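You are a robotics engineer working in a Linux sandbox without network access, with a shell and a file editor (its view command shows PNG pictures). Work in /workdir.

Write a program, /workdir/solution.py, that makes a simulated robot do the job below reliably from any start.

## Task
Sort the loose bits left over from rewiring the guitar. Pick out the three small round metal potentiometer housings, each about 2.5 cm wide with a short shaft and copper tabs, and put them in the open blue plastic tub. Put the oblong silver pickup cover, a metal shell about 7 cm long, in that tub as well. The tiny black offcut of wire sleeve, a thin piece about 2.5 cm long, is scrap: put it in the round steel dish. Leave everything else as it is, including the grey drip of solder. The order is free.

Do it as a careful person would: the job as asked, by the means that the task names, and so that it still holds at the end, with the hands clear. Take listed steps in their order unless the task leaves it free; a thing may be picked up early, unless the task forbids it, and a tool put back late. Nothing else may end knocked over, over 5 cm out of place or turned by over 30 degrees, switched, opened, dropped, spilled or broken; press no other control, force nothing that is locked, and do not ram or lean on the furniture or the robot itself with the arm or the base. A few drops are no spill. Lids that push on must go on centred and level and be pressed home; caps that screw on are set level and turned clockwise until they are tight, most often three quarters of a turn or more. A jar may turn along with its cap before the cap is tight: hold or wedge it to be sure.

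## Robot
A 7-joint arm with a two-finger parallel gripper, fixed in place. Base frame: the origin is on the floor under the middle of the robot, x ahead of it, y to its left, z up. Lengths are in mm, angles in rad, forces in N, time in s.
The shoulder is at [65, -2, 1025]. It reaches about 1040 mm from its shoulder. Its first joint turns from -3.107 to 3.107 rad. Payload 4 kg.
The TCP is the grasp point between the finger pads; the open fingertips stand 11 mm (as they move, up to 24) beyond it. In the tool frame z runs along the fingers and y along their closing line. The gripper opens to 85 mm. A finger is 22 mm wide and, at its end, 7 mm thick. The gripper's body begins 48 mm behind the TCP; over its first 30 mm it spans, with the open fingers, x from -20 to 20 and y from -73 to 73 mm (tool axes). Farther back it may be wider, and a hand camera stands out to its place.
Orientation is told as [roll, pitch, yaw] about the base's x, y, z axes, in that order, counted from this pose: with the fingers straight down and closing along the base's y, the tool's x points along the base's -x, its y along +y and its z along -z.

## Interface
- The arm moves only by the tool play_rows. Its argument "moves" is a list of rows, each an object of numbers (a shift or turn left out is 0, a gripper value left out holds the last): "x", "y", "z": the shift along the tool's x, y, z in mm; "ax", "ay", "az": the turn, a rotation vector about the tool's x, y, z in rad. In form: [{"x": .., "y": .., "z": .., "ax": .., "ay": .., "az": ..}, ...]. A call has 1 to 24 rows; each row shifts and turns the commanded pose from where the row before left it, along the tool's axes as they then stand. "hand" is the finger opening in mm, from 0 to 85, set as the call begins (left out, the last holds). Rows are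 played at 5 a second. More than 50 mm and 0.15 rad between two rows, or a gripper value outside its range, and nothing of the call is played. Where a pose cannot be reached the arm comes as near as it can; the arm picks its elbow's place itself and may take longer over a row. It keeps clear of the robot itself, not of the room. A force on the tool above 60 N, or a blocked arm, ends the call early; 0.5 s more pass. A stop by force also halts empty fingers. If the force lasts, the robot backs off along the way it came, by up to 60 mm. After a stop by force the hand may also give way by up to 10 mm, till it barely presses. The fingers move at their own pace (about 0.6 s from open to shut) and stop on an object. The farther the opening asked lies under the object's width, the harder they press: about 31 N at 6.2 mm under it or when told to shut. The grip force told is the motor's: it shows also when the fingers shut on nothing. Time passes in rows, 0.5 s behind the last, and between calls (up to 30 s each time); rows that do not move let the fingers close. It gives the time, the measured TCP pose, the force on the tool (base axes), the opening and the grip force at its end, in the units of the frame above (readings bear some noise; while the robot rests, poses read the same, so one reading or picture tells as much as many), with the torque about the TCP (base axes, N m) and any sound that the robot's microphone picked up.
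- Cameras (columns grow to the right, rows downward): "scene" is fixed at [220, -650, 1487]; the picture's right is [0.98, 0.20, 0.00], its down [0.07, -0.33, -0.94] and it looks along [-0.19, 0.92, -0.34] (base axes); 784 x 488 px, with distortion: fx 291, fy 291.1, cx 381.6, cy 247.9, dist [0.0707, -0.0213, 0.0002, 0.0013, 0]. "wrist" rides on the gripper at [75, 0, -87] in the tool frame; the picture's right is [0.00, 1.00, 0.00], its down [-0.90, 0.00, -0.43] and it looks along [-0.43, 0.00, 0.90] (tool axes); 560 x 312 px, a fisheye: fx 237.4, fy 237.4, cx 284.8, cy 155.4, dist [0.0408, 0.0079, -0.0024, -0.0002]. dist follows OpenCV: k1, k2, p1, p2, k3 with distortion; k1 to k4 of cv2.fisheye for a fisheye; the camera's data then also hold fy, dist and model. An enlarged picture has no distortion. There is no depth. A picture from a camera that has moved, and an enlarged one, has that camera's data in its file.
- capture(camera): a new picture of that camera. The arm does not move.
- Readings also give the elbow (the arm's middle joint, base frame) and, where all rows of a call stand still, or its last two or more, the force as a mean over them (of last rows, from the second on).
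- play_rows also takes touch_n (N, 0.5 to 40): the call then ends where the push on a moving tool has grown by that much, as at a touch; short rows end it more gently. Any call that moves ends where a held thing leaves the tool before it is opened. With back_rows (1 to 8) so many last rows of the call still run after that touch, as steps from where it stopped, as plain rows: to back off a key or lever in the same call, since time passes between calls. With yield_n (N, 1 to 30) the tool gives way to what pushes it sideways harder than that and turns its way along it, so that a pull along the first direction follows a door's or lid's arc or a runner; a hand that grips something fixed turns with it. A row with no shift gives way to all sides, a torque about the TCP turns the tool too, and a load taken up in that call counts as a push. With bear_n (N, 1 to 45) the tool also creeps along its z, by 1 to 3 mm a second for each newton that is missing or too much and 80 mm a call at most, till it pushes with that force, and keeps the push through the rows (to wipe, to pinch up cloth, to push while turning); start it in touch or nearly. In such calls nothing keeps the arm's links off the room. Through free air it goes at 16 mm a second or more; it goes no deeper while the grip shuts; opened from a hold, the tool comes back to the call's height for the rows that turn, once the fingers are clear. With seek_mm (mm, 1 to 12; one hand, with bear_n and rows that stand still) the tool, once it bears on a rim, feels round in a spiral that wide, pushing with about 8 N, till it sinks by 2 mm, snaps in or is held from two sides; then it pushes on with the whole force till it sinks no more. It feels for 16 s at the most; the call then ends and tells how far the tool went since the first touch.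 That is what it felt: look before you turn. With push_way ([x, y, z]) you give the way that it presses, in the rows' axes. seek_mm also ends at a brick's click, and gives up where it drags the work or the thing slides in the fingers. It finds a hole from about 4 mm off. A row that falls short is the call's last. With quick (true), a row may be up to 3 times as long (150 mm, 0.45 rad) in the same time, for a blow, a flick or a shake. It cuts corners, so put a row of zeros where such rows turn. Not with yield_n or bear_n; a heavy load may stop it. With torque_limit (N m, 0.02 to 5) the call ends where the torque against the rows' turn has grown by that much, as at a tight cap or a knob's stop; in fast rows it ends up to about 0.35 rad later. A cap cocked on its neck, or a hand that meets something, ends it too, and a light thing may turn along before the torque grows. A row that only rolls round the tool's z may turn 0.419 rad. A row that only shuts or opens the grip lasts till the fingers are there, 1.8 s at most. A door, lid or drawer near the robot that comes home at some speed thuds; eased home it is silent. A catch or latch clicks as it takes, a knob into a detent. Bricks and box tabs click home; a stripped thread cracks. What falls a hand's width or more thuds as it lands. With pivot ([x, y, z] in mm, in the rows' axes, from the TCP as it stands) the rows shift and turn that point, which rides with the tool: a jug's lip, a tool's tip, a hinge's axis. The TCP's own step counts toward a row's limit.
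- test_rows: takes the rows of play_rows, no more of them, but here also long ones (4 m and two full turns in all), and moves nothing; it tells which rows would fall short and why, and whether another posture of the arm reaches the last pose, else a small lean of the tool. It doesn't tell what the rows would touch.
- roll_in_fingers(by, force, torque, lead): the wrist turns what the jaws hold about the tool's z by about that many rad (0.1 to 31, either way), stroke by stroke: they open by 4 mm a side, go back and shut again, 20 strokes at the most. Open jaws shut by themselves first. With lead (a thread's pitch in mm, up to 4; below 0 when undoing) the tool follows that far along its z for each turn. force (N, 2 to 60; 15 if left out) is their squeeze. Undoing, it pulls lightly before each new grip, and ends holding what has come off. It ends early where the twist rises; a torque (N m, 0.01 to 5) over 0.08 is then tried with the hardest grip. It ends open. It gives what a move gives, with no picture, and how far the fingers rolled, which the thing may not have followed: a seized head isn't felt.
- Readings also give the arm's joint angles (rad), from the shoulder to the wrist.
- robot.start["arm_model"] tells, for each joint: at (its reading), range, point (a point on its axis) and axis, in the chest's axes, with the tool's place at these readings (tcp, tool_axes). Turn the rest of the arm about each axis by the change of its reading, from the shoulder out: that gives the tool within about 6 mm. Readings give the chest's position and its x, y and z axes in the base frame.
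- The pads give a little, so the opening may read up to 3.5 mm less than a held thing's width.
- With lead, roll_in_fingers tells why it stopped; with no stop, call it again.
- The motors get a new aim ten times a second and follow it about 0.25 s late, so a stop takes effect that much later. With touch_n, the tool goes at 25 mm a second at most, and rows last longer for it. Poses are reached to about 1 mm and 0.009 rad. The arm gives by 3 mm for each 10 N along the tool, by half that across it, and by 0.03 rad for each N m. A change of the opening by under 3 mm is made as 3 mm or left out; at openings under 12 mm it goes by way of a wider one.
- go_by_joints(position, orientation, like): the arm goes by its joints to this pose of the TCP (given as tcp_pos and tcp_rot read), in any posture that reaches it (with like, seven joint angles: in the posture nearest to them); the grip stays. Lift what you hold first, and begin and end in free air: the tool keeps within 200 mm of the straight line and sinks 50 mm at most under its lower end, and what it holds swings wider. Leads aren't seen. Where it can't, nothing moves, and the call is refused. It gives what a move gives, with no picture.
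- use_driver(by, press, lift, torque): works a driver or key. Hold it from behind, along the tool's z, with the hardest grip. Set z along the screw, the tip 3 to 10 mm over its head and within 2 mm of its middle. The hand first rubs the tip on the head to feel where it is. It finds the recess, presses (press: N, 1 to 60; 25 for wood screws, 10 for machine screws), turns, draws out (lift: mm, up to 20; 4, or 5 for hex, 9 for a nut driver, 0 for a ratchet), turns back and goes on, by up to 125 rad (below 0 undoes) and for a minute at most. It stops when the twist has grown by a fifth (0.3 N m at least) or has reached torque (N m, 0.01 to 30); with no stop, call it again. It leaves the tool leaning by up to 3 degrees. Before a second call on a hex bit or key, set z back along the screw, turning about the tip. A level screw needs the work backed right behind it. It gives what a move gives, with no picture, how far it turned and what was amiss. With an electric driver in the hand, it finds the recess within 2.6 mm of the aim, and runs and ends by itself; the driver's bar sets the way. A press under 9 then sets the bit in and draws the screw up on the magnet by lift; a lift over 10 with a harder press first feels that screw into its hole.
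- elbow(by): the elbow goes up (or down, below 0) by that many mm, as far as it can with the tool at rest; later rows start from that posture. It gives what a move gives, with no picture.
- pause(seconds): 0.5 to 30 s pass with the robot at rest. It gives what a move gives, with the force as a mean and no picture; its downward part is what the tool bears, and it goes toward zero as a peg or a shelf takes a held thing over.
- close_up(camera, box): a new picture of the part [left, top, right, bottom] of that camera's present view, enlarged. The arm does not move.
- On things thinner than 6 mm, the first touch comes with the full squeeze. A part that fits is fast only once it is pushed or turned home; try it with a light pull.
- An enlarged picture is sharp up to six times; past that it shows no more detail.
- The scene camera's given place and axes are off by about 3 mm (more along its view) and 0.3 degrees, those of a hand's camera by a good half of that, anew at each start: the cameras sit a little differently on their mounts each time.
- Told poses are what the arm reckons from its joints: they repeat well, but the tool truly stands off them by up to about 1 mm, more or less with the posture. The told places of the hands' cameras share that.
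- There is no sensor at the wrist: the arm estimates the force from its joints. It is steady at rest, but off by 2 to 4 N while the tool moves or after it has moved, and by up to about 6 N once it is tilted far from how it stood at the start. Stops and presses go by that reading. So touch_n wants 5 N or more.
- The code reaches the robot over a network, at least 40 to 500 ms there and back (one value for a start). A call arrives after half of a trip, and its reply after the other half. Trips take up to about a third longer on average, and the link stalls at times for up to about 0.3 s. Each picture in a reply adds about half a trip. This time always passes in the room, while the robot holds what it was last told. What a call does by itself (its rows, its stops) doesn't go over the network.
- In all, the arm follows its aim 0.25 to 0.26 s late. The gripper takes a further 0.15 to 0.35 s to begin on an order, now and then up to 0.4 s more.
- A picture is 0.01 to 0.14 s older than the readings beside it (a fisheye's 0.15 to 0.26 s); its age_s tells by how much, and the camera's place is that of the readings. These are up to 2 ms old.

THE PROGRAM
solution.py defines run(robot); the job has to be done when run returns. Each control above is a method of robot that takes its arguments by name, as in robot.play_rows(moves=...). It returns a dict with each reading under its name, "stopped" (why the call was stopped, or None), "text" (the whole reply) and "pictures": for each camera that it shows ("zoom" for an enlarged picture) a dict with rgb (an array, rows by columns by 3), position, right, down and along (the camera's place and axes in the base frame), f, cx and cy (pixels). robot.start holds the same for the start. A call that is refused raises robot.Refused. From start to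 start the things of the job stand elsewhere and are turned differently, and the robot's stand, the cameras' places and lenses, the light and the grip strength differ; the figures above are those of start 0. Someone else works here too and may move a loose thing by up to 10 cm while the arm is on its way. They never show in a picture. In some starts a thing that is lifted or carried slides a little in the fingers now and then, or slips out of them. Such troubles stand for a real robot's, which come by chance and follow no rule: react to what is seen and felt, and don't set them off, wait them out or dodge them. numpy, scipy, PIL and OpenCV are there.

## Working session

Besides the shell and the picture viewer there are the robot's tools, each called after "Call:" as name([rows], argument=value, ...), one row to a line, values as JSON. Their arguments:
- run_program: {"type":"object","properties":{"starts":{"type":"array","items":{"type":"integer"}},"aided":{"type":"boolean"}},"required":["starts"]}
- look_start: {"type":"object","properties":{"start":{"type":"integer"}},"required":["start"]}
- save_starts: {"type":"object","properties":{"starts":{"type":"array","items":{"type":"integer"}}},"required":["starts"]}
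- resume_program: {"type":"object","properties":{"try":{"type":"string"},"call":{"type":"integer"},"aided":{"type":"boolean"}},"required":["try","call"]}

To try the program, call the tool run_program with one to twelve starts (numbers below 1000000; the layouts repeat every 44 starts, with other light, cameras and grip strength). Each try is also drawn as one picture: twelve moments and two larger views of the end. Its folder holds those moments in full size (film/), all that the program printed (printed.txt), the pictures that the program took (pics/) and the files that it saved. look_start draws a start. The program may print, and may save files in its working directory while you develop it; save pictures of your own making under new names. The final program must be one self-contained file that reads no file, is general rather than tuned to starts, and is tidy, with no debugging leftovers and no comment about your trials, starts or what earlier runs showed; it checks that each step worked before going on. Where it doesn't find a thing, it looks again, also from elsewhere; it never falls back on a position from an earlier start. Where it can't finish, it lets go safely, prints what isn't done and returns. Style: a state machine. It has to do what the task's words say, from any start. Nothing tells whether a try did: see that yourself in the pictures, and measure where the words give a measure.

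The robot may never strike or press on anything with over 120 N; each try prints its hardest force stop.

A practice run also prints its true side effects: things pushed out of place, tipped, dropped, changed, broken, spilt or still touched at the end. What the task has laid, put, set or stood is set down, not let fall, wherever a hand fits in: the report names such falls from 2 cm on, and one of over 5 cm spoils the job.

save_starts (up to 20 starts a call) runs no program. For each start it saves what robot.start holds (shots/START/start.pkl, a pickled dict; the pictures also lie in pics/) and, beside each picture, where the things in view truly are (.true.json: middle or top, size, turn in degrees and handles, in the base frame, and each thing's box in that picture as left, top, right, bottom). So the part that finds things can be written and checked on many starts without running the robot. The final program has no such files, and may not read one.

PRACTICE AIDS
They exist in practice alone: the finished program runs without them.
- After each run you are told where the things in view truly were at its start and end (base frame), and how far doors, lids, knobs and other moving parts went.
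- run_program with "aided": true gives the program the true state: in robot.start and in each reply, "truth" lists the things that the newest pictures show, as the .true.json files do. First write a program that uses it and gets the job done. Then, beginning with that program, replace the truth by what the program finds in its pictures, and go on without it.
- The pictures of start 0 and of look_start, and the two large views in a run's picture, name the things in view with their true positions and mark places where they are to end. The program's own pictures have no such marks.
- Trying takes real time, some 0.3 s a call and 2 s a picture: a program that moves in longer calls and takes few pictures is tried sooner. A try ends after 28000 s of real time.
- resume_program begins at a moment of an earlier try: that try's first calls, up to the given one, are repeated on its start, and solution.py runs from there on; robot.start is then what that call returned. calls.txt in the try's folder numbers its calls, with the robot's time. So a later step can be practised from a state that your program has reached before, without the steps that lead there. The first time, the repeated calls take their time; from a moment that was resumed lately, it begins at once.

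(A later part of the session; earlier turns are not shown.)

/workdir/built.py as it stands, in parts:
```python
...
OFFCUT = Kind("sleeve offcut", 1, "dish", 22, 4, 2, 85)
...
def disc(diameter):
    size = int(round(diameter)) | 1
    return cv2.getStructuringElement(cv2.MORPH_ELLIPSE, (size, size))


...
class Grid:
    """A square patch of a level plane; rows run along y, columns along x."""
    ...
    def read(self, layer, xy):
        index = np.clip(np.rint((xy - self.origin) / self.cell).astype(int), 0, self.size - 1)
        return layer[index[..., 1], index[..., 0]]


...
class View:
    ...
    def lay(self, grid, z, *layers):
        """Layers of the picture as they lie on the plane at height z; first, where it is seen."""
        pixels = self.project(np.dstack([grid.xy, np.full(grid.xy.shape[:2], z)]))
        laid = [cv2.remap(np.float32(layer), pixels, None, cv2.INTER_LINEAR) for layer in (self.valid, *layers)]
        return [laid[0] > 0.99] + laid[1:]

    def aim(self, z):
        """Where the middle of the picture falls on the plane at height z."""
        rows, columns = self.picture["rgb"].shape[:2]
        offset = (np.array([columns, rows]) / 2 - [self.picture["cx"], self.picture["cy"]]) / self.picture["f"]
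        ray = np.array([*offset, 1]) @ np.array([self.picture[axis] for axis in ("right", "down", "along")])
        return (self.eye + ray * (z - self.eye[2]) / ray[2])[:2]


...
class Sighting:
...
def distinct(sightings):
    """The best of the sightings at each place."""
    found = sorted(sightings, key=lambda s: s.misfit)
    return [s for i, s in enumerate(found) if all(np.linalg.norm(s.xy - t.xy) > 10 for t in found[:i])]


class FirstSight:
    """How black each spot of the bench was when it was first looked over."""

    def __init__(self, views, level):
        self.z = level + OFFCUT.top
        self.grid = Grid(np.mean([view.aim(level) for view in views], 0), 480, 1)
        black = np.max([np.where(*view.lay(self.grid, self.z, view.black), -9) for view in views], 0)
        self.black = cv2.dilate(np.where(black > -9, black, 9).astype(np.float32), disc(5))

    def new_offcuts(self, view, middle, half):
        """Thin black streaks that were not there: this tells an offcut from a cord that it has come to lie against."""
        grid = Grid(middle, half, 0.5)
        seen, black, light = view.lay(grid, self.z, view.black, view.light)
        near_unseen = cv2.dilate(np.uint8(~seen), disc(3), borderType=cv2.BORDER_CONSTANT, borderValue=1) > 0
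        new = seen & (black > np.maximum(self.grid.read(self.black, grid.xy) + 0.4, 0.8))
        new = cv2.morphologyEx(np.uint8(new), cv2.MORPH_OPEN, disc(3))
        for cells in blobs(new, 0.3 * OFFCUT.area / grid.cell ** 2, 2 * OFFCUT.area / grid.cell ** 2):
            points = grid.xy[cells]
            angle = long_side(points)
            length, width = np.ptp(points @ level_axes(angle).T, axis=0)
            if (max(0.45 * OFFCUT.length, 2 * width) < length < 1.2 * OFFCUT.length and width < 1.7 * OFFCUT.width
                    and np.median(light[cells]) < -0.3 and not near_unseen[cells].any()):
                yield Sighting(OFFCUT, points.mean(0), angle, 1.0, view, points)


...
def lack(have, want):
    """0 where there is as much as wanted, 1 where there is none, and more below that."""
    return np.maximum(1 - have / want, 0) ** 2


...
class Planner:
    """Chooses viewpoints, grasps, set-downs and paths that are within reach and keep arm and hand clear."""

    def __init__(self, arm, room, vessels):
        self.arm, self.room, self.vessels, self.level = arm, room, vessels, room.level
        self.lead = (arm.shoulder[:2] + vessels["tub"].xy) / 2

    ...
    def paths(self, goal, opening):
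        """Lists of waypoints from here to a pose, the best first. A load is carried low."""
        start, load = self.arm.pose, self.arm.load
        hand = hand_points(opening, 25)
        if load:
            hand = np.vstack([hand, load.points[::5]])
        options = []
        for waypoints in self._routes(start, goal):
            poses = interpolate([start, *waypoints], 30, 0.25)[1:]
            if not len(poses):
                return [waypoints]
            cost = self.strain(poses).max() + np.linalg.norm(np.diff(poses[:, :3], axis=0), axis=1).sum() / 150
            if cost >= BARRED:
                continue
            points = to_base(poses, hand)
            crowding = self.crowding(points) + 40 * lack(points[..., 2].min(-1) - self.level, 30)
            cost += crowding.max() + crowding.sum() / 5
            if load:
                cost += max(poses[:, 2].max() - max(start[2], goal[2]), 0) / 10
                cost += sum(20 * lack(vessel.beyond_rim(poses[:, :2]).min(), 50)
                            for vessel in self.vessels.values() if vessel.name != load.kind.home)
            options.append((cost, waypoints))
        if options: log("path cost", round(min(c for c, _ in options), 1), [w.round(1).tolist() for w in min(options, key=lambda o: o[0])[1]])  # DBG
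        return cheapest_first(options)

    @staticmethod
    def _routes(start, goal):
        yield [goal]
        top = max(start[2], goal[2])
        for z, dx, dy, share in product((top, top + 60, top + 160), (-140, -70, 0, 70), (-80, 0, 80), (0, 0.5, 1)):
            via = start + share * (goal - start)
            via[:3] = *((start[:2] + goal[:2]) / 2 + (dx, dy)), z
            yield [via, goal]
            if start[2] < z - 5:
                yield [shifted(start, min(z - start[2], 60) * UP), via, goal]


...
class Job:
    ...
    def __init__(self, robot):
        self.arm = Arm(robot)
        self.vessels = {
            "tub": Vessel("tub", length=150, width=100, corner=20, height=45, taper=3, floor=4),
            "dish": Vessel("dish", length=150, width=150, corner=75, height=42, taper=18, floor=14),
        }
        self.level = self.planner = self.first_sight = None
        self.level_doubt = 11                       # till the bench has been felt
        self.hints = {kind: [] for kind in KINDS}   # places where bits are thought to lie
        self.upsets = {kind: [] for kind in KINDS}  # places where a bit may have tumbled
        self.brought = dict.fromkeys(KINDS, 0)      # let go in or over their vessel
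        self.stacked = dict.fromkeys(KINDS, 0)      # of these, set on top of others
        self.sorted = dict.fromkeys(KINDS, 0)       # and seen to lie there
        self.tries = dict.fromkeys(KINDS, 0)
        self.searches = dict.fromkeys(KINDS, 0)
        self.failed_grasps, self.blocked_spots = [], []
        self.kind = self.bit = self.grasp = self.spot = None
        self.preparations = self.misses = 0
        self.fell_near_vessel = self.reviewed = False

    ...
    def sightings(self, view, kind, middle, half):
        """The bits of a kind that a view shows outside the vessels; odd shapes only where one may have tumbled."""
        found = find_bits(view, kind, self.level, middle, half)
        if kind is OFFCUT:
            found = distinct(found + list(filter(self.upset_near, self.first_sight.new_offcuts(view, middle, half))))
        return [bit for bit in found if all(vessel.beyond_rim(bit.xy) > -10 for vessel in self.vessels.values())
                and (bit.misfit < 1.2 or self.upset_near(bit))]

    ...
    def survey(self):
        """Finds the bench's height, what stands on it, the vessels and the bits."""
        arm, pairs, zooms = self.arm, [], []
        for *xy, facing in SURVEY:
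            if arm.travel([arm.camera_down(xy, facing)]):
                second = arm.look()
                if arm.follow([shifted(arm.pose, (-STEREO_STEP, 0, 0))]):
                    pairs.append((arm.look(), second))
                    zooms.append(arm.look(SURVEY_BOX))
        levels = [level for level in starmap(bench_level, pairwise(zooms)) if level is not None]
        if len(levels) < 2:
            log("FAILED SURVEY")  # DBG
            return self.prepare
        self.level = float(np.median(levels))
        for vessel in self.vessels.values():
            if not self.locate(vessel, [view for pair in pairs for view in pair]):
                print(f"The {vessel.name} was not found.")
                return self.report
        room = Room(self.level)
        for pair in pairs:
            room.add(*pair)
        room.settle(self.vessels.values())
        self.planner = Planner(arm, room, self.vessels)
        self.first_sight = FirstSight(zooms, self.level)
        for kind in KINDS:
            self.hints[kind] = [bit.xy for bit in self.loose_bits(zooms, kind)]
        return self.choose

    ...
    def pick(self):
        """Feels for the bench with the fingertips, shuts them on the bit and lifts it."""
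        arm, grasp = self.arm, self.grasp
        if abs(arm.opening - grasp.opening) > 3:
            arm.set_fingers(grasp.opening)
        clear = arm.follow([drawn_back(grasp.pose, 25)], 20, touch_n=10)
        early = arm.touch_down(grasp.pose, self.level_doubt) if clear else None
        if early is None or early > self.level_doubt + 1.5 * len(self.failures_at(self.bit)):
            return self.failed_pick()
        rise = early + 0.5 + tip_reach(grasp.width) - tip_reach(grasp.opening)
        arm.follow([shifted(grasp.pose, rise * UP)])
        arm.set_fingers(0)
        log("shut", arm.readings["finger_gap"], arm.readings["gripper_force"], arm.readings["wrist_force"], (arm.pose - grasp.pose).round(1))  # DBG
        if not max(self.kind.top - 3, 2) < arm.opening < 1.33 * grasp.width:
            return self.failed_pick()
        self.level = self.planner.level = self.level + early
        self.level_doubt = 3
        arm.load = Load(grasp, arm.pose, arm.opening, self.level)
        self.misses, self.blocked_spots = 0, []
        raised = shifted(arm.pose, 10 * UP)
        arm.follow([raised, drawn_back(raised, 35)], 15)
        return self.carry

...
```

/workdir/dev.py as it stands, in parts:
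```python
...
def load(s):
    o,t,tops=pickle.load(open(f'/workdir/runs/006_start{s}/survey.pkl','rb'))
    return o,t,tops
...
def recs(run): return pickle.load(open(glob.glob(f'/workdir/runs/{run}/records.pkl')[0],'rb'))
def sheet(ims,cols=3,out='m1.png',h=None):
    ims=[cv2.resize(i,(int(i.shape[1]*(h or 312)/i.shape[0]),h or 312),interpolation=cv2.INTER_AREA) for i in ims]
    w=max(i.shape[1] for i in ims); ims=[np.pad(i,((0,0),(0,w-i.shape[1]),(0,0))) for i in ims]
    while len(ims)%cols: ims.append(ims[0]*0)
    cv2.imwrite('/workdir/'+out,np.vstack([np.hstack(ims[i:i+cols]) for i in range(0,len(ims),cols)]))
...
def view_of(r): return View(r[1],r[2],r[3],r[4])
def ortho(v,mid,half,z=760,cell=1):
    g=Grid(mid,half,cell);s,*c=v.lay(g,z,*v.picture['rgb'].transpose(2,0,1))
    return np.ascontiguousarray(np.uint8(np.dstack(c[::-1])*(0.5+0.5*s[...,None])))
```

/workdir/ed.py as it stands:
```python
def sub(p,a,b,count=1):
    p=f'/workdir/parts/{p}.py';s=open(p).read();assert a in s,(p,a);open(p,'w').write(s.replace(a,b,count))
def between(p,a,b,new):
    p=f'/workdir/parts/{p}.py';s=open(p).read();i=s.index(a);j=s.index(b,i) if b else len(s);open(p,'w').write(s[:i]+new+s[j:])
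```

```bash
cd /workdir && for s in 3 25 20 36; do echo "=== $s"; grep -vE '^elbow|^path|^track' runs/030_start$s/log.txt | cut -c1-170 | head -48; done
```

```text
=== 3
== prepare 0.0 0
== survey 18.1 0
tub [330. 620.] 1.57 763.5
dish [350. 353.] 0.0 763.5
seen pickup [([780.0, 253.3], [0.1, 0.2, 0.3], 1)]
seen potent [([698.6, 248.5], [0.0, 0.1, 0.1, 0.2], -1), ([544.5, 293.8], [0.0, 0.1, 0.2], -1), ([530.6, 357.9], [0.0, 0.1], -1), ([641.0, -173.5], [0.0], 0)]
seen sleeve [([654.8, 327.1], [0.4, 0.5, 0.5], 1), ([627.5, 119.6], [0.8], 0)]
== choose 61.0 18
== inspect 61.0 18
seen sleeve [([654.4, 328.6], [0.3, 0.3], 3)]
== approach 86.5 20
grasp cost 2.4 352
grasp [654.4 328.6] [654.56 325.11 790.15  -1.52  -0.02   0.5 ] 0.5 17
near [([654.5, 328.3], 0.22)]
== pick 90.5 21
touch [-0.11  0.06 -3.65  0.   -0.   -0.  ] [-2.0, -1.5, 0.6] stopped in row 17: the force on the tool changed b
shut 4.5 19.3 [-1.4, -1.9, 0.5] [-0.   0.3 -3.6  0.   0.   0. ]
== carry 104.8 21
DROP [529. 254.]
== recover 112.7 21
SLIP [530.1 251.1 834.9  -1.5  -0.    0.5]
== inspect 112.7 21
seen sleeve [([543.7, 258.1], [0.3, 0.4], 3)]
== approach 119.2 23
grasp cost 63.5 1320
grasp [543.7 258.1] [543.74 257.64 785.39  -1.57  -0.     0.12] 0.125 17
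near [([543.7, 257.8], 0.22)]
== pick 128.1 24
touch [ 0.15 -0.99  6.81  0.01 -0.   -0.01] [-1.5, -1.7, 3.3] stopped in row 5: the force on the tool changed by
FAILED PICK
== choose 138.7 24
== inspect 138.7 24
seen sleeve [([544.0, 257.3], [0.4, 0.4], 3)]
== approach 146.8 26
grasp cost 71.9 1320
grasp [544.  257.3] [545.19 251.47 784.06  -1.37   0.     0.  ] 0.0 21.4
near [([543.6, 258.1], 0.22)]
== pick 155.9 27
touch [ 0.03 -0.52  7.34  0.    0.   -0.  ] [-3.4, -1.2, 2.1] stopped in row 5: the force on the tool changed by
FAILED PICK
== choose 166.5 27
== inspect 166.5 27
seen sleeve [([544.0, 257.6], [0.3, 0.4], 1)]
== approach 175.2 29
grasp cost 78.7 1320
grasp [544.  257.6] [546.1  263.2  784.08  -1.93   0.     0.  ] 0.0 20.8
near [([543.6, 256.8], 0.29)]
== pick 184.6 30
=== 25
== prepare 0.0 0
== survey 13.1 0
tub [327. 571.] 1.57 763.0
dish [345. 305.] 0.0 763.0
seen pickup [([646.6, 277.8], [0.0, 0.0, 0.0, 0.1], 1)]
seen potent [([718.3, 292.0], [0.1, 0.1, 0.1, 0.1, 0.6], 0), ([726.1, 222.8], [0.0, 0.0, 0.0, 0.0], -1), ([473.7, 316.2], [0.1, 0.2, 0.2], 4)]
seen sleeve [([502.1, 278.0], [0.7, 0.7, 0.8, 0.9], 1)]
== choose 48.8 18
== inspect 48.8 18
seen sleeve [([499.6, 274.8], [0.3, 0.3], -1)]
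== approach 72.0 20
grasp cost 0.3 110
grasp [499.6 274.8] [500.08 274.8  788.54   0.08  -0.12  -0.01] 0.125 17
near [([501.8, 272.9], 0.25)]
== pick 82.2 21
touch [ 0.12 -0.19 -3.04 -0.    0.01 -0.  ] [0.1, 1.1, 2.2] stopped in row 15: the force on the tool changed b
shut 4.4 20.2 [-0.5, 0.8, 0.4] [ 0.   0.2 -2.9 -0.  -0.  -0. ]
== carry 94.9 21
DROP [597. 128.]
== recover 101.4 21
SLIP [597.8 128.3 833.7   0.1  -0.1  -0. ]
== inspect 101.4 21
seen sleeve [([593.6, 134.7], [0.9, 1.0], 1)]
== approach 111.6 23
grasp cost 66.2 1320
grasp [593.6 134.7] [587.81 133.13 784.17  -2.88   0.     0.  ] 0.0 21.4
near [([595.2, 137.4], 0.68)]
== pick 123.8 24
touch [ 0.4   0.24  5.73  0.   -0.01 -0.  ] [-1.1, -0.1, 1.1] stopped in row 5: the force on the tool changed by
FAILED PICK
== choose 133.5 24
== inspect 133.5 24
seen sleeve [([595.7, 136.9], [0.9, 0.9], 5)]
== approach 141.5 26
grasp cost 68.9 1320
grasp [595.7 136.9] [596.11 137.26 786.3   -2.46   0.19   0.16] 0.25 16.4
near [([594.5, 136.7], 0.75)]
== pick 148.5 27
touch [ 0.01 -0.59  5.8   0.01 -0.   -0.  ] [-0.1, 0.7, 3.1] stopped in row 5: the force on the tool changed by
FAILED PICK
== choose 157.9 27
== inspect 157.9 27
seen sleeve [([594.8, 137.5], [1.0, 1.0], -2)]
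== approach 165.1 29
grasp cost 71.3 1320
grasp [594.8 137.5] [593.36 140.46 783.16  -4.25   0.     0.  ] 0.0 35
near [([598.2, 137.3], 0.72)]
== pick 178.5 30
=== 20
== prepare 0.0 0
== survey 16.7 0
tub [377. 576.] 1.57 760.25
dish [400. 307.] 0.0 760.25
seen pickup [([616.1, 287.5], [0.0, 0.1, 0.3], 1)]
seen potent [([707.5, 170.2], [0.0, 0.1, 0.1, 0.1, 0.1], 1), ([804.3, 283.2], [0.0, 0.1, 0.1, 0.1], 1), ([689.4, 308.3], [0.1, 0.1, 0.2, 0.2], 1)]
seen sleeve [([983.2, 285.3], [0.3, 0.3], 2)]
== choose 53.1 18
== inspect 53.1 18
seen sleeve [([981.8, 283.1], [0.2, 0.2], 2)]
== approach 79.3 20
grasp cost 39.2 1320
grasp [981.8 283.1] [969.54 275.04 784.06  -2.56   0.73   0.48] 0.875 25.8
near [([980.6, 283.8], 0.4)]
== pick 91.6 21
touch [ 0.43 -0.22  0.04 -0.    0.   -0.  ] [-3.5, 1.5, 0.4] stopped in row 16: the force on the tool changed b
shut 4.4 38.2 [-2.8, 1.1, 1.5] [-0.6 -0.4  1.1 -0.   0.  -0. ]
== carry 105.0 21
DROP [571. 220.]
== recover 119.5 21
SLIP [558.7 211.9 836.   -2.6   0.7   0.5]
== inspect 119.5 21
seen sleeve []
== choose 128.9 23
== search 128.9 23
seen sleeve []
== choose 162.8 31
== search 162.8 31
seen sleeve [([700.3, 175.4], [1.6], 0)]
== choose 197.3 37
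== inspect 197.3 37
seen sleeve []
== choose 206.7 39
== review 206.7 39
contents [] [0, 0, 0]
contents [] [0, 0, 0]
== choose 219.0 43
== park 219.0 43
== report 226.5 43
=== 36
== prepare 0.0 0
== survey 17.4 0
tub [330. 569.] 1.57 758.5
dish [350. 303.] 0.0 758.5
seen pickup [([739.8, 233.5], [0.0, 0.0, 0.0, 0.3, 0.3], -1)]
seen potent [([564.4, 271.1], [0.1, 0.1, 0.2, 0.3], 0), ([630.7, 278.2], [0.1, 0.2, 0.2, 0.3], -2), ([454.2, 319.9], [0.2, 0.2], -1), ([741.1, 374.9], [0.9], 0)]
seen sleeve [([665.2, 158.9], [0.2, 0.3, 0.3, 0.3, 0.4], 0)]
== choose 50.7 18
== inspect 50.7 18
seen sleeve [([666.3, 158.0], [0.4, 0.4], 0)]
== approach 75.8 20
grasp cost 0.3 110
grasp [666.3 158. ] [665.98 157.68 784.04  -2.3    0.08   0.09] 0.125 17
near [([665.5, 159.3], 0.29)]
== pick 82.4 21
touch [-0.43 -0.36 -0.74 -0.    0.01 -0.  ] [-1.5, -0.1, 1.0] stopped in row 14: the force on the tool changed b
shut 0.0 22.1 [-1.0, 0.8, 0.2] [-0.2  0.5 -0.7  0.  -0.   0. ]
FAILED PICK
== choose 96.3 21
== inspect 96.3 21
seen sleeve [([689.3, 113.5], [0.3, 0.3], 0)]
== approach 101.8 23
grasp cost 0.3 110
grasp [689.3 113.5] [689.13 113.13 784.04  -2.02   0.05   0.11] 0.125 17
near [([689.1, 115.3], 0.28)]
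== pick 105.7 24
touch [-0.78 -0.38 -1.04 -0.    0.   -0.  ] [-1.3, 0.2, 1.3] stopped in row 14: the force on the tool changed b
shut 4.3 25.9 [-0.4, 0.8, 0.2] [ 0.3 -0.7 -0.7  0.  -0.   0. ]
== carry 117.7 24
DROP [563. 113.]
== recover 123.8 24
SLIP [562.4 111.1 830.8  -2.    0.1   0.1]
== inspect 123.8 24
seen sleeve []
== choose 130.7 26
== search 130.7 26
seen sleeve [([784.3, 514.4], [1.1], 0), ([562.7, 73.7], [1.9], 0)]
== choose 164.7 34
== inspect 164.7 34
seen sleeve []
== choose 178.7 36
== inspect 178.7 36
seen sleeve []
== choose 187.2 38
== search 187.2 38
seen sleeve [([640.1, 279.7], [1.5], 0), ([628.1, 71.2], [1.7], 0)]
== choose 212.0 44
== inspect 212.0 44
```

```bash
cd /workdir && python3 -c "
from dev import *
ims=[]
for s,idx in ((3,[21,23]),(25,[21,23]),(20,[21,22]),(36,[24,25]),(10,[21,23]),(14,[22,24])):
    r=recs(f'030_start{s}')
    for i in idx:
        im=r[i][1]['rgb'][...,::-1].copy();cv2.putText(im,f's{s} {i} {r[i][0]}',(5,25),0,0.9,(0,255,255),2);ims.append(im)
sheet(ims,4,'m1.png',400)
"
```

```text
(no output)
```

View /workdir/m1.png

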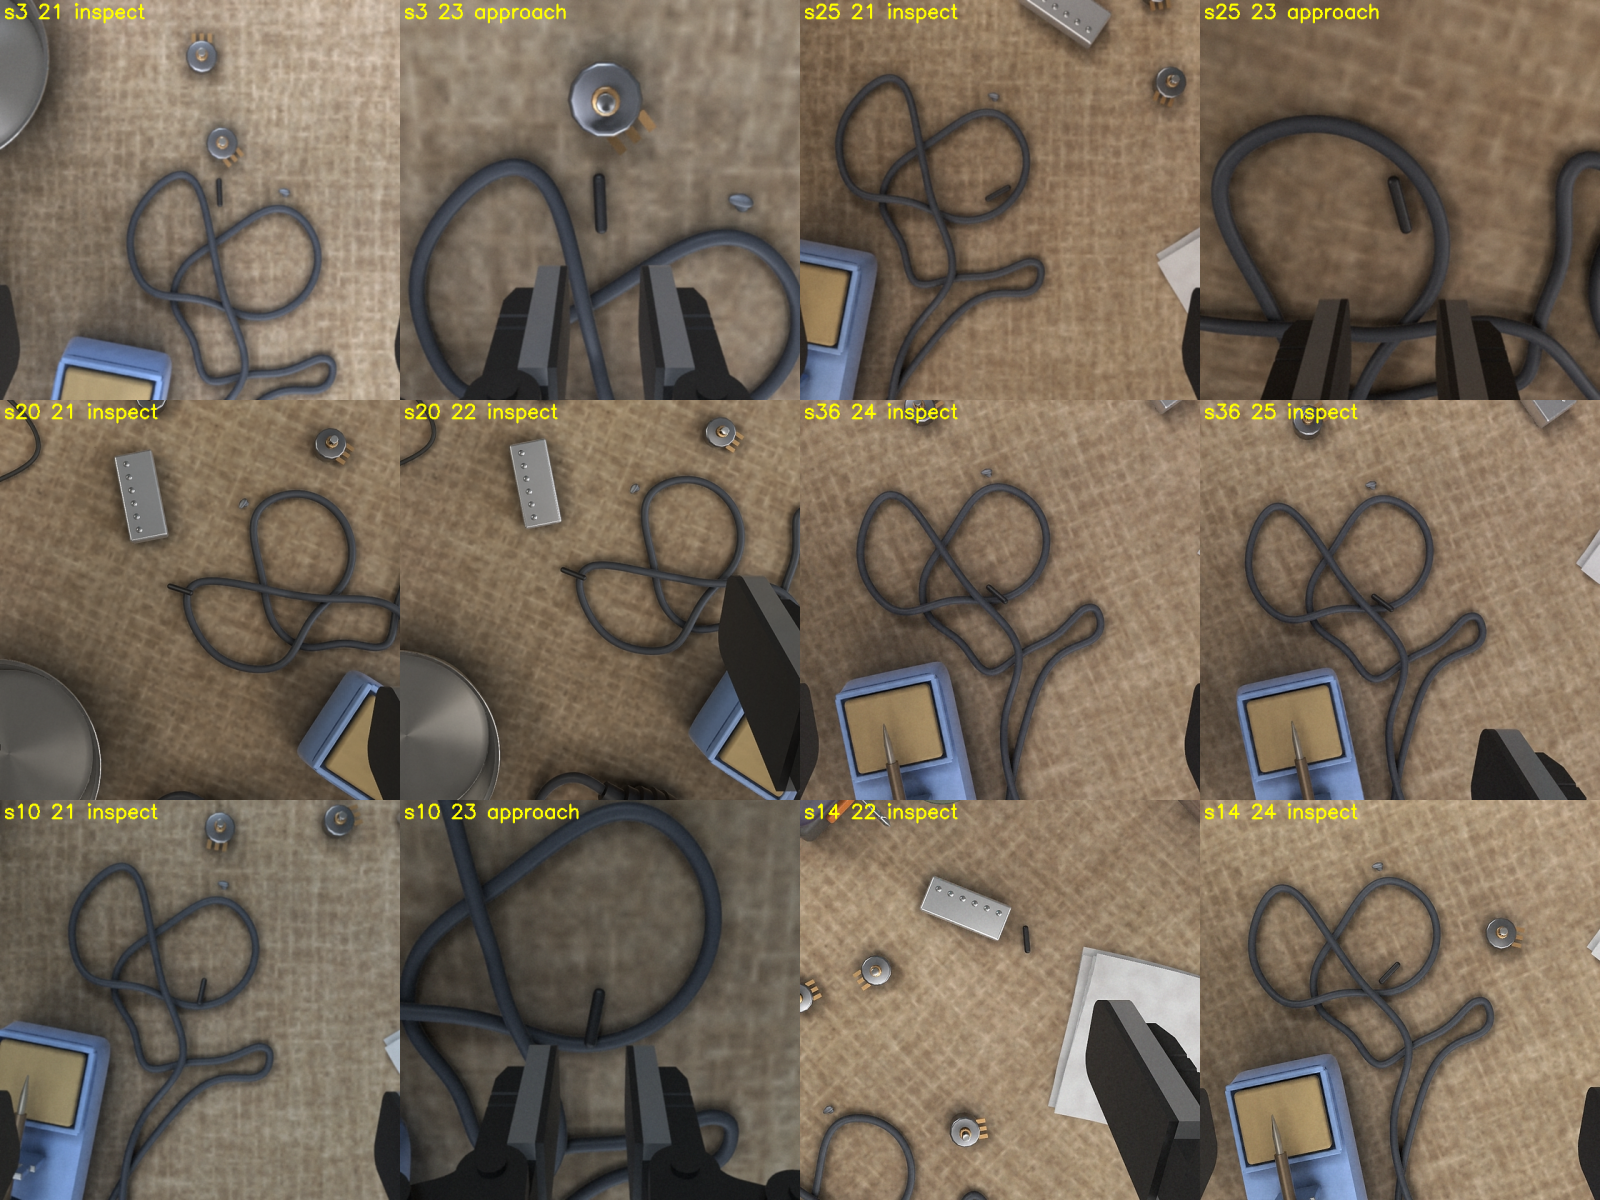

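```bash
cd /workdir && for s in 14 10; do echo "=== $s"; grep -vE '^elbow|^path|^track|^== choose|^== inspect|^grasp cost' runs/030_start$s/log.txt | cut -c1-150 | head -95; done
```

```text
=== 14
== prepare 0.0 0
== survey 14.7 0
tub [330. 566.] 1.57 758.9000000000001
dish [349. 300.] 0.0 758.9000000000001
seen pickup [([781.2, 245.4], [0.0, 0.0, 0.1], 0)]
seen potent [([657.7, 123.8], [0.0, 0.1, 0.1, 0.3], 0), ([697.4, 259.9], [0.0, 0.0, 0.1, 0.4], 1), ([638.7, 287.7], [0.1, 0.1, 0.2, 0.3], 0)]
seen sleeve [([748.2, 186.8], [0.2, 0.3, 0.3, 0.3, 0.4], 0)]
seen sleeve [([749.6, 183.9], [0.3, 0.4], 0)]
== approach 74.2 20
grasp [749.6 183.9] [749.99 184.22 785.23  -2.48   0.2    0.15] 0.25 17
near [([747.7, 185.7], 0.32)]
== pick 78.4 21
touch [-0.37 -0.37  0.87  0.    0.   -0.  ] [-0.2, 0.6, 1.4] stopped in row 14: the force on the tool changed b
shut 0.0 27.2 [0.0, 1.6, 0.7] [-0.3 -0.5  0.8 -0.  -0.   0. ]
FAILED PICK
seen sleeve [([798.5, 191.6], [0.2, 0.3], 4)]
== approach 98.0 23
grasp [798.5 191.6] [790.65 177.14 784.23  -2.07   0.36   0.66] 0.75 16.4
near [([798.8, 191.2], 0.36)]
== pick 106.2 24
touch [ 0.15  0.37  0.87 -0.    0.    0.  ] [-4.1, -1.9, 0.5] stopped in row 15: the force on the tool changed b
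shut 4.5 30.3 [-4.2, -2.8, 0.9] [ 0.3 -0.4  2.1  0.   0.   0. ]
== carry 118.8 24
DROP [574. 117.]
== recover 128.6 24
SLIP [567.3 102.  834.5  -2.1   0.4   0.7]
seen sleeve [([568.8, 125.9], [0.8, 0.9], -6)]
== approach 135.0 26
grasp [568.8 125.9] [578.78 132.55 784.14  -2.56   0.     0.  ] 0.0 16.4
near [([567.4, 127.3], 0.69)]
== pick 144.4 27
touch [ 0.81 -0.05  4.06 -0.    0.   -0.  ] [-2.7, -0.4, 1.4] stopped in row 6: the force on the tool changed by
FAILED PICK
seen sleeve [([567.8, 128.2], [0.7, 0.8], 1)]
== approach 162.7 29
grasp [567.8 128.2] [571.91 132.57 783.74  -2.32   0.     0.  ] 0.0 25.8
near [([568.0, 126.4], 0.78)]
== pick 169.7 30
touch [ 0.04  0.27  5.66  0.   -0.    0.  ] [-2.6, 1.8, 1.4] stopped in row 5: the force on the tool changed by
FAILED PICK
seen sleeve [([568.1, 127.1], [0.7, 0.8], -1), ([555.4, 66.5], [1.8], 0)]
== approach 186.5 32
grasp [568.1 127.1] [573.63 129.53 784.13  -2.73   0.     0.  ] 0.0 17
near [([567.6, 127.8], 0.72)]
== pick 195.1 33
touch [ 0.17 -0.2   5.87 -0.   -0.    0.01] [-3.7, -3.4, 1.1] stopped in row 5: the force on the tool changed by
shut 0.0 26.0 [-2.7, -1.4, -1.5] [-0.4  0.4  6.1  0.  -0.  -0. ]
FAILED PICK
seen sleeve [([567.2, 128.7], [0.8, 0.9], -3)]
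== approach 213.6 35
grasp [567.2 128.7] [567.22 128.66 783.98   0.2    0.     0.  ] 0.0 21.4
near [([573.8, 127.5], 0.63)]
== pick 228.8 36
touch [-0.1   0.48  5.62  0.    0.   -0.  ] [-2.9, -1.4, 1.1] stopped in row 5: the force on the tool changed by
shut 0.0 27.2 [-1.7, -1.4, 0.1] [-0.1 -0.7  5.5  0.   0.   0. ]
FAILED PICK
seen sleeve [([570.1, 126.5], [0.5, 0.6], -1), ([477.6, 4.8], [1.0], 0), ([484.8, 187.3], [1.0], 0)]
== approach 251.4 38
grasp [570.1 126.5] [570.07 126.48 784.    -2.4    0.     0.  ] 0.0 20.8
near [([567.4, 127.6], 0.71)]
== pick 261.7 39
touch [ 1.33  1.09  5.8  -0.   -0.   -0.  ] [-2.1, -2.6, 2.2] stopped in row 4: the force on the tool changed by
shut 0.0 27.0 [-2.8, -1.7, 0.3] [-0.4 -1.1  6.   0.   0.   0. ]
FAILED PICK
seen sleeve [([568.5, 127.9], [0.6, 0.6], 1)]
== approach 282.5 41
grasp [568.5 127.9] [567.45 130.98 783.43  -1.23   0.     0.  ] 0.0 30
near [([570.7, 125.5], 0.54)]
== pick 290.2 42
touch [ 0.42  0.38  9.77 -0.   -0.   -0.  ] [-2.6, -2.0, 4.4] stopped in row 4: the force on the tool changed by
shut 0.0 27.0 [-2.8, -0.4, 0.3] [-0.4 -0.2 10.   0.   0.   0. ]
FAILED PICK
seen sleeve [([570.0, 126.7], [0.6, 0.6], 0), ([478.2, 5.2], [1.0], 0), ([669.9, 120.5], [1.6], 0), ([708.5, 262.8], [1.9, 1.9], 5)]
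== approach 311.1 44
grasp [478.2   5.2] [477.87   4.88 785.16  -2.4    0.09   0.08] 0.125 21.4
near []
FAILED LOOK
seen sleeve [([567.8, 127.5], [0.6], 0)]
seen sleeve [([567.5, 127.7], [0.5, 0.6], -2), ([523.4, 201.4], [1.0], 0)]
== approach 336.9 49
grasp [523.4 201.4] [523.42 201.35 783.98  -0.99   0.     0.  ] 0.0 21.4
near []
FAILED LOOK
seen sleeve [([570.8, 126.8], [0.5, 0.5], -2)]
seen sleeve [([570.1, 126.8], [0.6, 0.6], -3)]
seen sleeve [([570.8, 125.5], [0.5, 0.5], -4), ([707.9, 259.0], [1.9, 2.0], -1)]
== approach 362.6 56
grasp [707.9 259. ] [712.32 259.2  784.96   0.04   0.25   0.01] -0.25 35
near []
FAILED LOOK
seen sleeve [([706.0, 262.4], [1.7], 0)]
== approach 387.3 59
grasp [706.  262.4] [700.59 255.9  784.24  -2.27   0.48   0.58] 0.75 35
near [([706.7, 263.6], 1.78)]
== pick 396.6 60
=== 10
== prepare 0.0 0
== survey 17.1 0
tub [330. 566.] 1.57 756.5999999999999
dish [348. 304.] 0.0 756.5999999999999
seen pickup [([755.6, 243.4], [0.0, 0.0, 0.1, 0.1, 0.5], 0)]
seen potent [([679.2, 257.3], [0.0, 0.3, 0.4, 1.0], 1), ([587.0, 250.2], [0.1, 0.1, 0.1], 1), ([662.6, 308.7], [0.1, 0.1, 0.2], -2)]
seen sleeve [([807.0, 209.4], [0.5, 0.6, 0.6, 0.6], 0)]
seen sleeve [([807.9, 209.1], [0.3, 0.3], -3)]
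== approach 84.9 20
grasp [807.9 209.1] [806.46 200.51 781.97  -1.74   0.12   0.74] 0.75 12
near [([809.3, 207.0], 0.29)]
== pick 98.3 21
touch [-0.31 -0.07  3.13  0.    0.   -0.  ] [-1.9, 2.5, 3.3] stopped in row 14: the force on the tool changed b
shut 4.8 27.8 [-3.3, 2.2, 4.9] [-0.4  0.6  2.9  0.   0.   0. ]
== carry 112.2 21
DROP [577. 120.]
== recover 121.4 21
SLIP [575.1 112.3 834.4  -1.7   0.1   0.7]
seen sleeve [([576.5, 126.3], [1.0, 1.0], -2), ([493.2, 203.2], [1.0], 0), ([597.5, 248.6], [2.0], 0)]
== approach 128.4 23
grasp [576.5 126.3] [576.72 137.84 785.28  -1.59   0.     0.12] 0.125 16.4
near [([577.0, 125.9], 1.0)]
== pick 137.7 24
touch [-0.29 -0.28  0.02  0.   -0.    0.  ] [0.5, 0.3, 1.4] stopped in row 9: the force on the tool changed by
shut 4.4 26.7 [-0.7, 0.2, 0.6] [-0.1 -0.2  0.   0.  -0.   0. ]
STOP stopped in row 5: the held thing left the tool; the commande [577.2  132.5  830.7   -1.59   0.     0.13] [ 0.17 -0.37  0.68  0.    0.    0.  ] [0
== carry 149.9 24
== recover 149.9 24
SLIP [577.2 132.5 830.7  -1.6   0.    0.1]
seen sleeve [([596.7, 248.0], [2.0], 0)]
== approach 155.8 26
grasp [596.7 248. ] [593.48 248.66 782.94  -3.36   0.     0.  ] 0.0 35
near []
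FAILED LOOK
seen sleeve [([573.0, 127.6], [1.0, 1.0], -2), ([594.1, 256.7], [1.5], 0)]
== approach 179.1 29
grasp [594.1 256.7] [597.39 262.05 784.13  -2.13   0.07   0.11] 0.125 35
near []
FAILED LOOK twice
seen sleeve [([573.5, 125.7], [1.0], 0)]
== approach 198.0 32
grasp [573.5 125.7] [573.5  137.18 785.35  -1.57   0.     0.12] 0.125 12
near []
FAILED LOOK
seen sleeve []
== search 211.1 35
seen sleeve [([572.9, 125.8], [1.0, 1.0], 1), ([626.6, 73.4], [1.2], 0), ([593.0, 255.5], [1.7, 1.9], -1)]
seen sleeve []
seen sleeve [([577.6, 119.3], [1.9], 0)]
== approach 267.1 47
grasp [577.6 119.3] [583.78 118.28 784.13  -3.31   0.12  -0.02] 0.125 35
near []
FAILED LOOK twice
seen sleeve [([573.1, 127.6], [1.0, 1.0], 1)]
== approach 287.8 50
grasp [573.1 127.6] [572.1  139.14 785.3   -1.48  -0.01   0.12] 0.125 16.4
near []
FAILED LOOK twice
== search 300.7 51
seen sleeve [([573.5, 126.8], [1.0, 1.0, 1.0], 0), ([561.2, 84.7], [2.0], 0)]
seen sleeve [([597.4, 248.6], [1.8], 0)]
== approach 343.9 59
grasp [597.4 248.6] [597.07 248.6  784.13  -3.24   0.12  -0.01] 0.125 35
near []
FAILED LOOK twice
seen sleeve [([573.4, 127.9], [1.0, 1.0], -6)]
== approach 366.1 62
grasp [573.4 127.9] [574.53 139.35 785.35  -1.67   0.01   0.12] 0.125 12
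near []
FAILED LOOK twice
== review 376.3 63
contents [] [0, 0, 0]
contents [] [0, 0, 0]
== park 389.6 67
== report 401.9 67
```

```bash
cd /workdir; cat t16.py; grep -h SLIP runs/0{1,2}*/log.txt | wc -l; grep SLIP runs/0{1,2}*/log.txt | cut -c1-100
```

```text
from dev import *
import sys,time
# false alarms of new_offcuts over recorded runs: every zoom view after the survey
for d in sorted(glob.glob('runs/027_*')+glob.glob('runs/017_*')+glob.glob('runs/016_*')+glob.glob('runs/014_*')):
    try: R=pickle.load(open(d+'/records.pkl','rb'))
    except Exception: continue
    zs=[view_of(r) for r in R if r[0]=='survey' and r[1].get('model')!='fisheye']
    fs=FirstSight(zs,760.); out=[]; n=0
    for i,r in enumerate(R):
        if r[0] in('inspect','approach','search') and r[1].get('model')!='fisheye':
            v=view_of(r); n+=1
            for s in fs.new_offcuts(v,v.aim(760),150 if r[0]!='approach' else 70): out.append((i,r[0][:3],s.xy.round().astype(int).tolist(),len(s.outline)//4))
    print(d[5:],n,out)
20
runs/010_start47/log.txt:SLIP [665.4 291.3 842.   -1.8   0.1   0.5]
runs/011_start12/log.txt:SLIP [447.  294.4 840.   -1.9   0.2   0.6]
runs/011_start12/log.txt:SLIP [375.6 301.4 844.2   0.8  -0.1  -0.1]
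runs/011_start15/log.txt:SLIP [622.9 246.5 835.5  -4.3   0.   -0.1]
runs/012_start2/log.txt:SLIP [461.  427.7 852.5  -3.    0.2   0. ]
runs/012_start2/log.txt:SLIP [657.5 240.9 830.2  -3.2   0.1  -0. ]
runs/013_start10/log.txt:SLIP [524.8 320.8 833.4  -2.1   0.1   0.1]
runs/013_start10/log.txt:SLIP [882.7 199.6 820.2  -2.2   0.5   0.6]
runs/013_start9/log.txt:SLIP [428.6 333.7 842.4  -2.2   0.3   0.4]
runs/014_start22/log.txt:SLIP [733.9 213.5 829.2  -3.8   0.1  -0.1]
runs/016_start30/log.txt:SLIP [687.7 360.3 818.2  -3.5   0.8  -0.3]
runs/016_start33/log.txt:SLIP [844.7 273.4 820.7  -2.1   0.4   0.6]
runs/017_start190757/log.txt:SLIP [659.7 205.  828.   -1.7   0.1   0.5]
runs/017_start190757/log.txt:SLIP [456.5 319.6 837.7  -3.2   0.1  -0. ]
runs/017_start190757/log.txt:SLIP [701.4  99.6 830.8  -2.    0.    0.1]
runs/017_start240118/log.txt:SLIP [801.1 183.3 824.3  -1.9   0.2   0.6]
runs/017_start302072/log.txt:SLIP [497.9 297.9 830.7  -2.3   0.1   0.1]
runs/017_start7757/log.txt:SLIP [719.4 203.3 830.6  -3.6   0.1  -0.1]
runs/027_start1001/log.txt:SLIP [843.3 267.2 816.6  -2.1   0.4   0.8]
runs/027_start1001/log.txt:SLIP [715.9 234.2 834.1  -1.5  -0.    0.7]
```

```bash
cd /workdir && cat > t17.py <<'E'
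from dev import *
ims=[]
for run in ('030_start36','030_start20','030_start3','027_start1001','030_start10','030_start25'):
    R=recs(run)
    zs=[view_of(r) for r in R if r[0]=='survey' and r[1].get('model')!='fisheye']
    g=Grid((620,250),400,1)
    bare=np.zeros(g.xy.shape[:2],bool); rgb=np.zeros((*bare.shape,3),np.uint8)
    for v in zs:
        seen,odd=v.lay(g,762,v.odd)
        thing=cv2.dilate(cv2.morphologyEx(np.uint8(odd>1),cv2.MORPH_OPEN,disc(3)),disc(7))>0
        bare|=seen&~thing
        o=ortho(v,(620,250),400,762); rgb[seen]=o[seen]
    d=ndimage.distance_transform_edt(bare)
    risk=lack(d,40)
    rgb[...,2]=np.maximum(rgb[...,2],255*risk)
    ims.append(rgb[::-1])
sheet(ims,3,'m1.png',520)
E
python3 t17.py
```

```text
(no output)
```

View /workdir/m1.png

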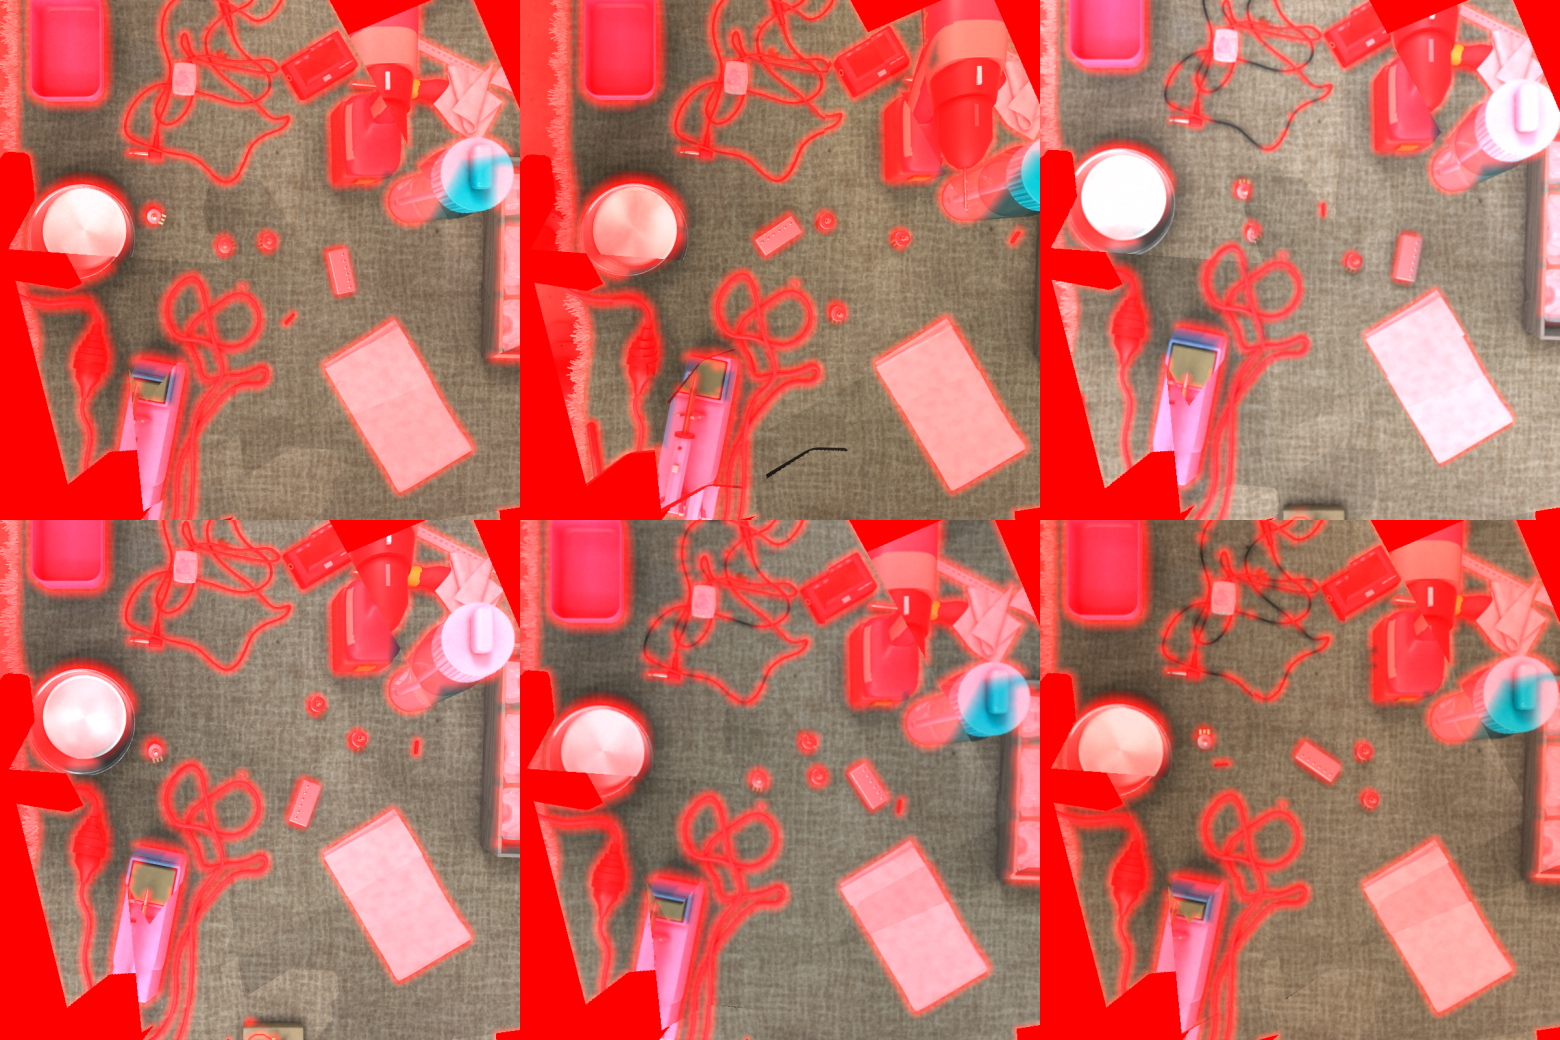

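```bash
cd /workdir && cat ed.py && cat > e7.py <<'E'
from ed import *
between('30_find','class FirstSight:','    def new_offcuts','''class BenchMap:
    """The bench as it was first seen: how black each spot was, and how far it is from any thing."""

    def __init__(self, views, level):
        self.z = level + OFFCUT.top
        self.grid = Grid(np.mean([view.aim(level) for view in views], 0), 480, 1)
        seen, black, odd = map(np.array, zip(*(view.lay(self.grid, self.z, view.black, view.odd) for view in views)))
        self.black = cv2.dilate(np.where(seen.any(0), np.where(seen, black, -9).max(0), 9), disc(5))
        self.room = ndimage.distance_transform_edt((seen & (ndimage.maximum_filter(odd, (1, 7, 7)) < 1.2)).any(0))

    def vacate(self, bit):
        """Notes that a bit has been taken from its place."""
        place = np.linalg.norm(self.grid.xy - bit.xy, axis=-1) < bit.kind.length / 2 + 15
        self.room = ndimage.distance_transform_edt((self.room > 0) | place)

''')
sub('50_plan','''    def __init__(self, arm, room, vessels):
        self.arm, self.room, self.vessels, self.level = arm, room, vessels, room.level
''','''    def __init__(self, arm, room, bench, vessels):
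        self.arm, self.room, self.bench, self.vessels, self.level = arm, room, bench, vessels, room.level
''')
sub('50_plan','''the best first. A load is carried low."""''','''the best first. A load is carried low, over bare cloth."""''')
sub('50_plan','''        for waypoints in self._routes(start, goal):''','''        for waypoints in self._routes(start, goal, load):''')
sub('50_plan','''                cost += max(poses[:, 2].max() - max(start[2], goal[2]), 0) / 10
''','''                cost += max(poses[:, 2].max() - max(start[2], goal[2]), 0) / 10
                cost += lack(self.bench.grid.read(self.bench.room, points[:, -1, :2]), 45).sum()
''')
sub('50_plan','''            hand = np.vstack([hand, load.points[::5]])''','''            hand = np.vstack([hand, load.points[::5], load.points.mean(0)])''')
between('50_plan','    def _routes(start, goal):','            via = start + share','''    def _routes(start, goal, load):
        yield [goal]
        top = max(start[2], goal[2])
        detours = list(product((top, top + 60, top + 160), (-140, -70, 0, 70), (-80, 0, 80)))
        if load:
            detours += product([top], range(-105, 106, 35), range(-120, 121, 48))
        for (z, dx, dy), share in product(detours, (0, 0.5, 1)):
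''')
sub('60_job','self.level = self.planner = self.first_sight = None','self.level = self.bench = self.planner = None')
sub('60_job','''        self.planner = Planner(arm, room, self.vessels)
        self.first_sight = FirstSight(zooms, self.level)
''','''        self.bench = BenchMap(zooms, self.level)
        self.planner = Planner(arm, room, self.bench, self.vessels)
''')
sub('60_job','''            found = distinct(found + list(filter(self.upset_near, self.first_sight.new_offcuts(view, middle, half))))
''','''            found = distinct([bit for bit in found if bit.misfit < 1.2] + list(self.bench.new_offcuts(view, middle, half)))
''')
sub('30_find','yield Sighting(OFFCUT, points.mean(0), angle, 1.0, view, points)','yield Sighting(OFFCUT, points.mean(0), angle, ODD, view, points)')
sub('60_job','''        self.misses, self.blocked_spots = 0, []
''','''        self.bench.vacate(self.bit)
        self.misses, self.blocked_spots = 0, []
''')
E
python3 e7.py; grep -n "1\.2\b" parts/*.py
```

```text
def sub(p,a,b,count=1):
    p=f'/workdir/parts/{p}.py';s=open(p).read();assert a in s,(p,a);open(p,'w').write(s.replace(a,b,count))
def between(p,a,b,new):
    p=f'/workdir/parts/{p}.py';s=open(p).read();i=s.index(a);j=s.index(b,i) if b else len(s);open(p,'w').write(s[:i]+new+s[j:])
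parts/30_find.py:119:        self.room = ndimage.distance_transform_edt((seen & (ndimage.maximum_filter(odd, (1, 7, 7)) < 1.2)).any(0))
parts/30_find.py:137:            if (max(0.45 * OFFCUT.length, 2 * width) < length < 1.2 * OFFCUT.length and width < 1.7 * OFFCUT.width
parts/40_arm.py:87:                          + 1.2 * np.linalg.norm(steps[:, 4:], axis=1))
parts/60_job.py:60:            found = distinct([bit for bit in found if bit.misfit < 1.2] + list(self.bench.new_offcuts(view, middle, half)))
parts/60_job.py:62:                and (bit.misfit < 1.2 or self.upset_near(bit))]
```

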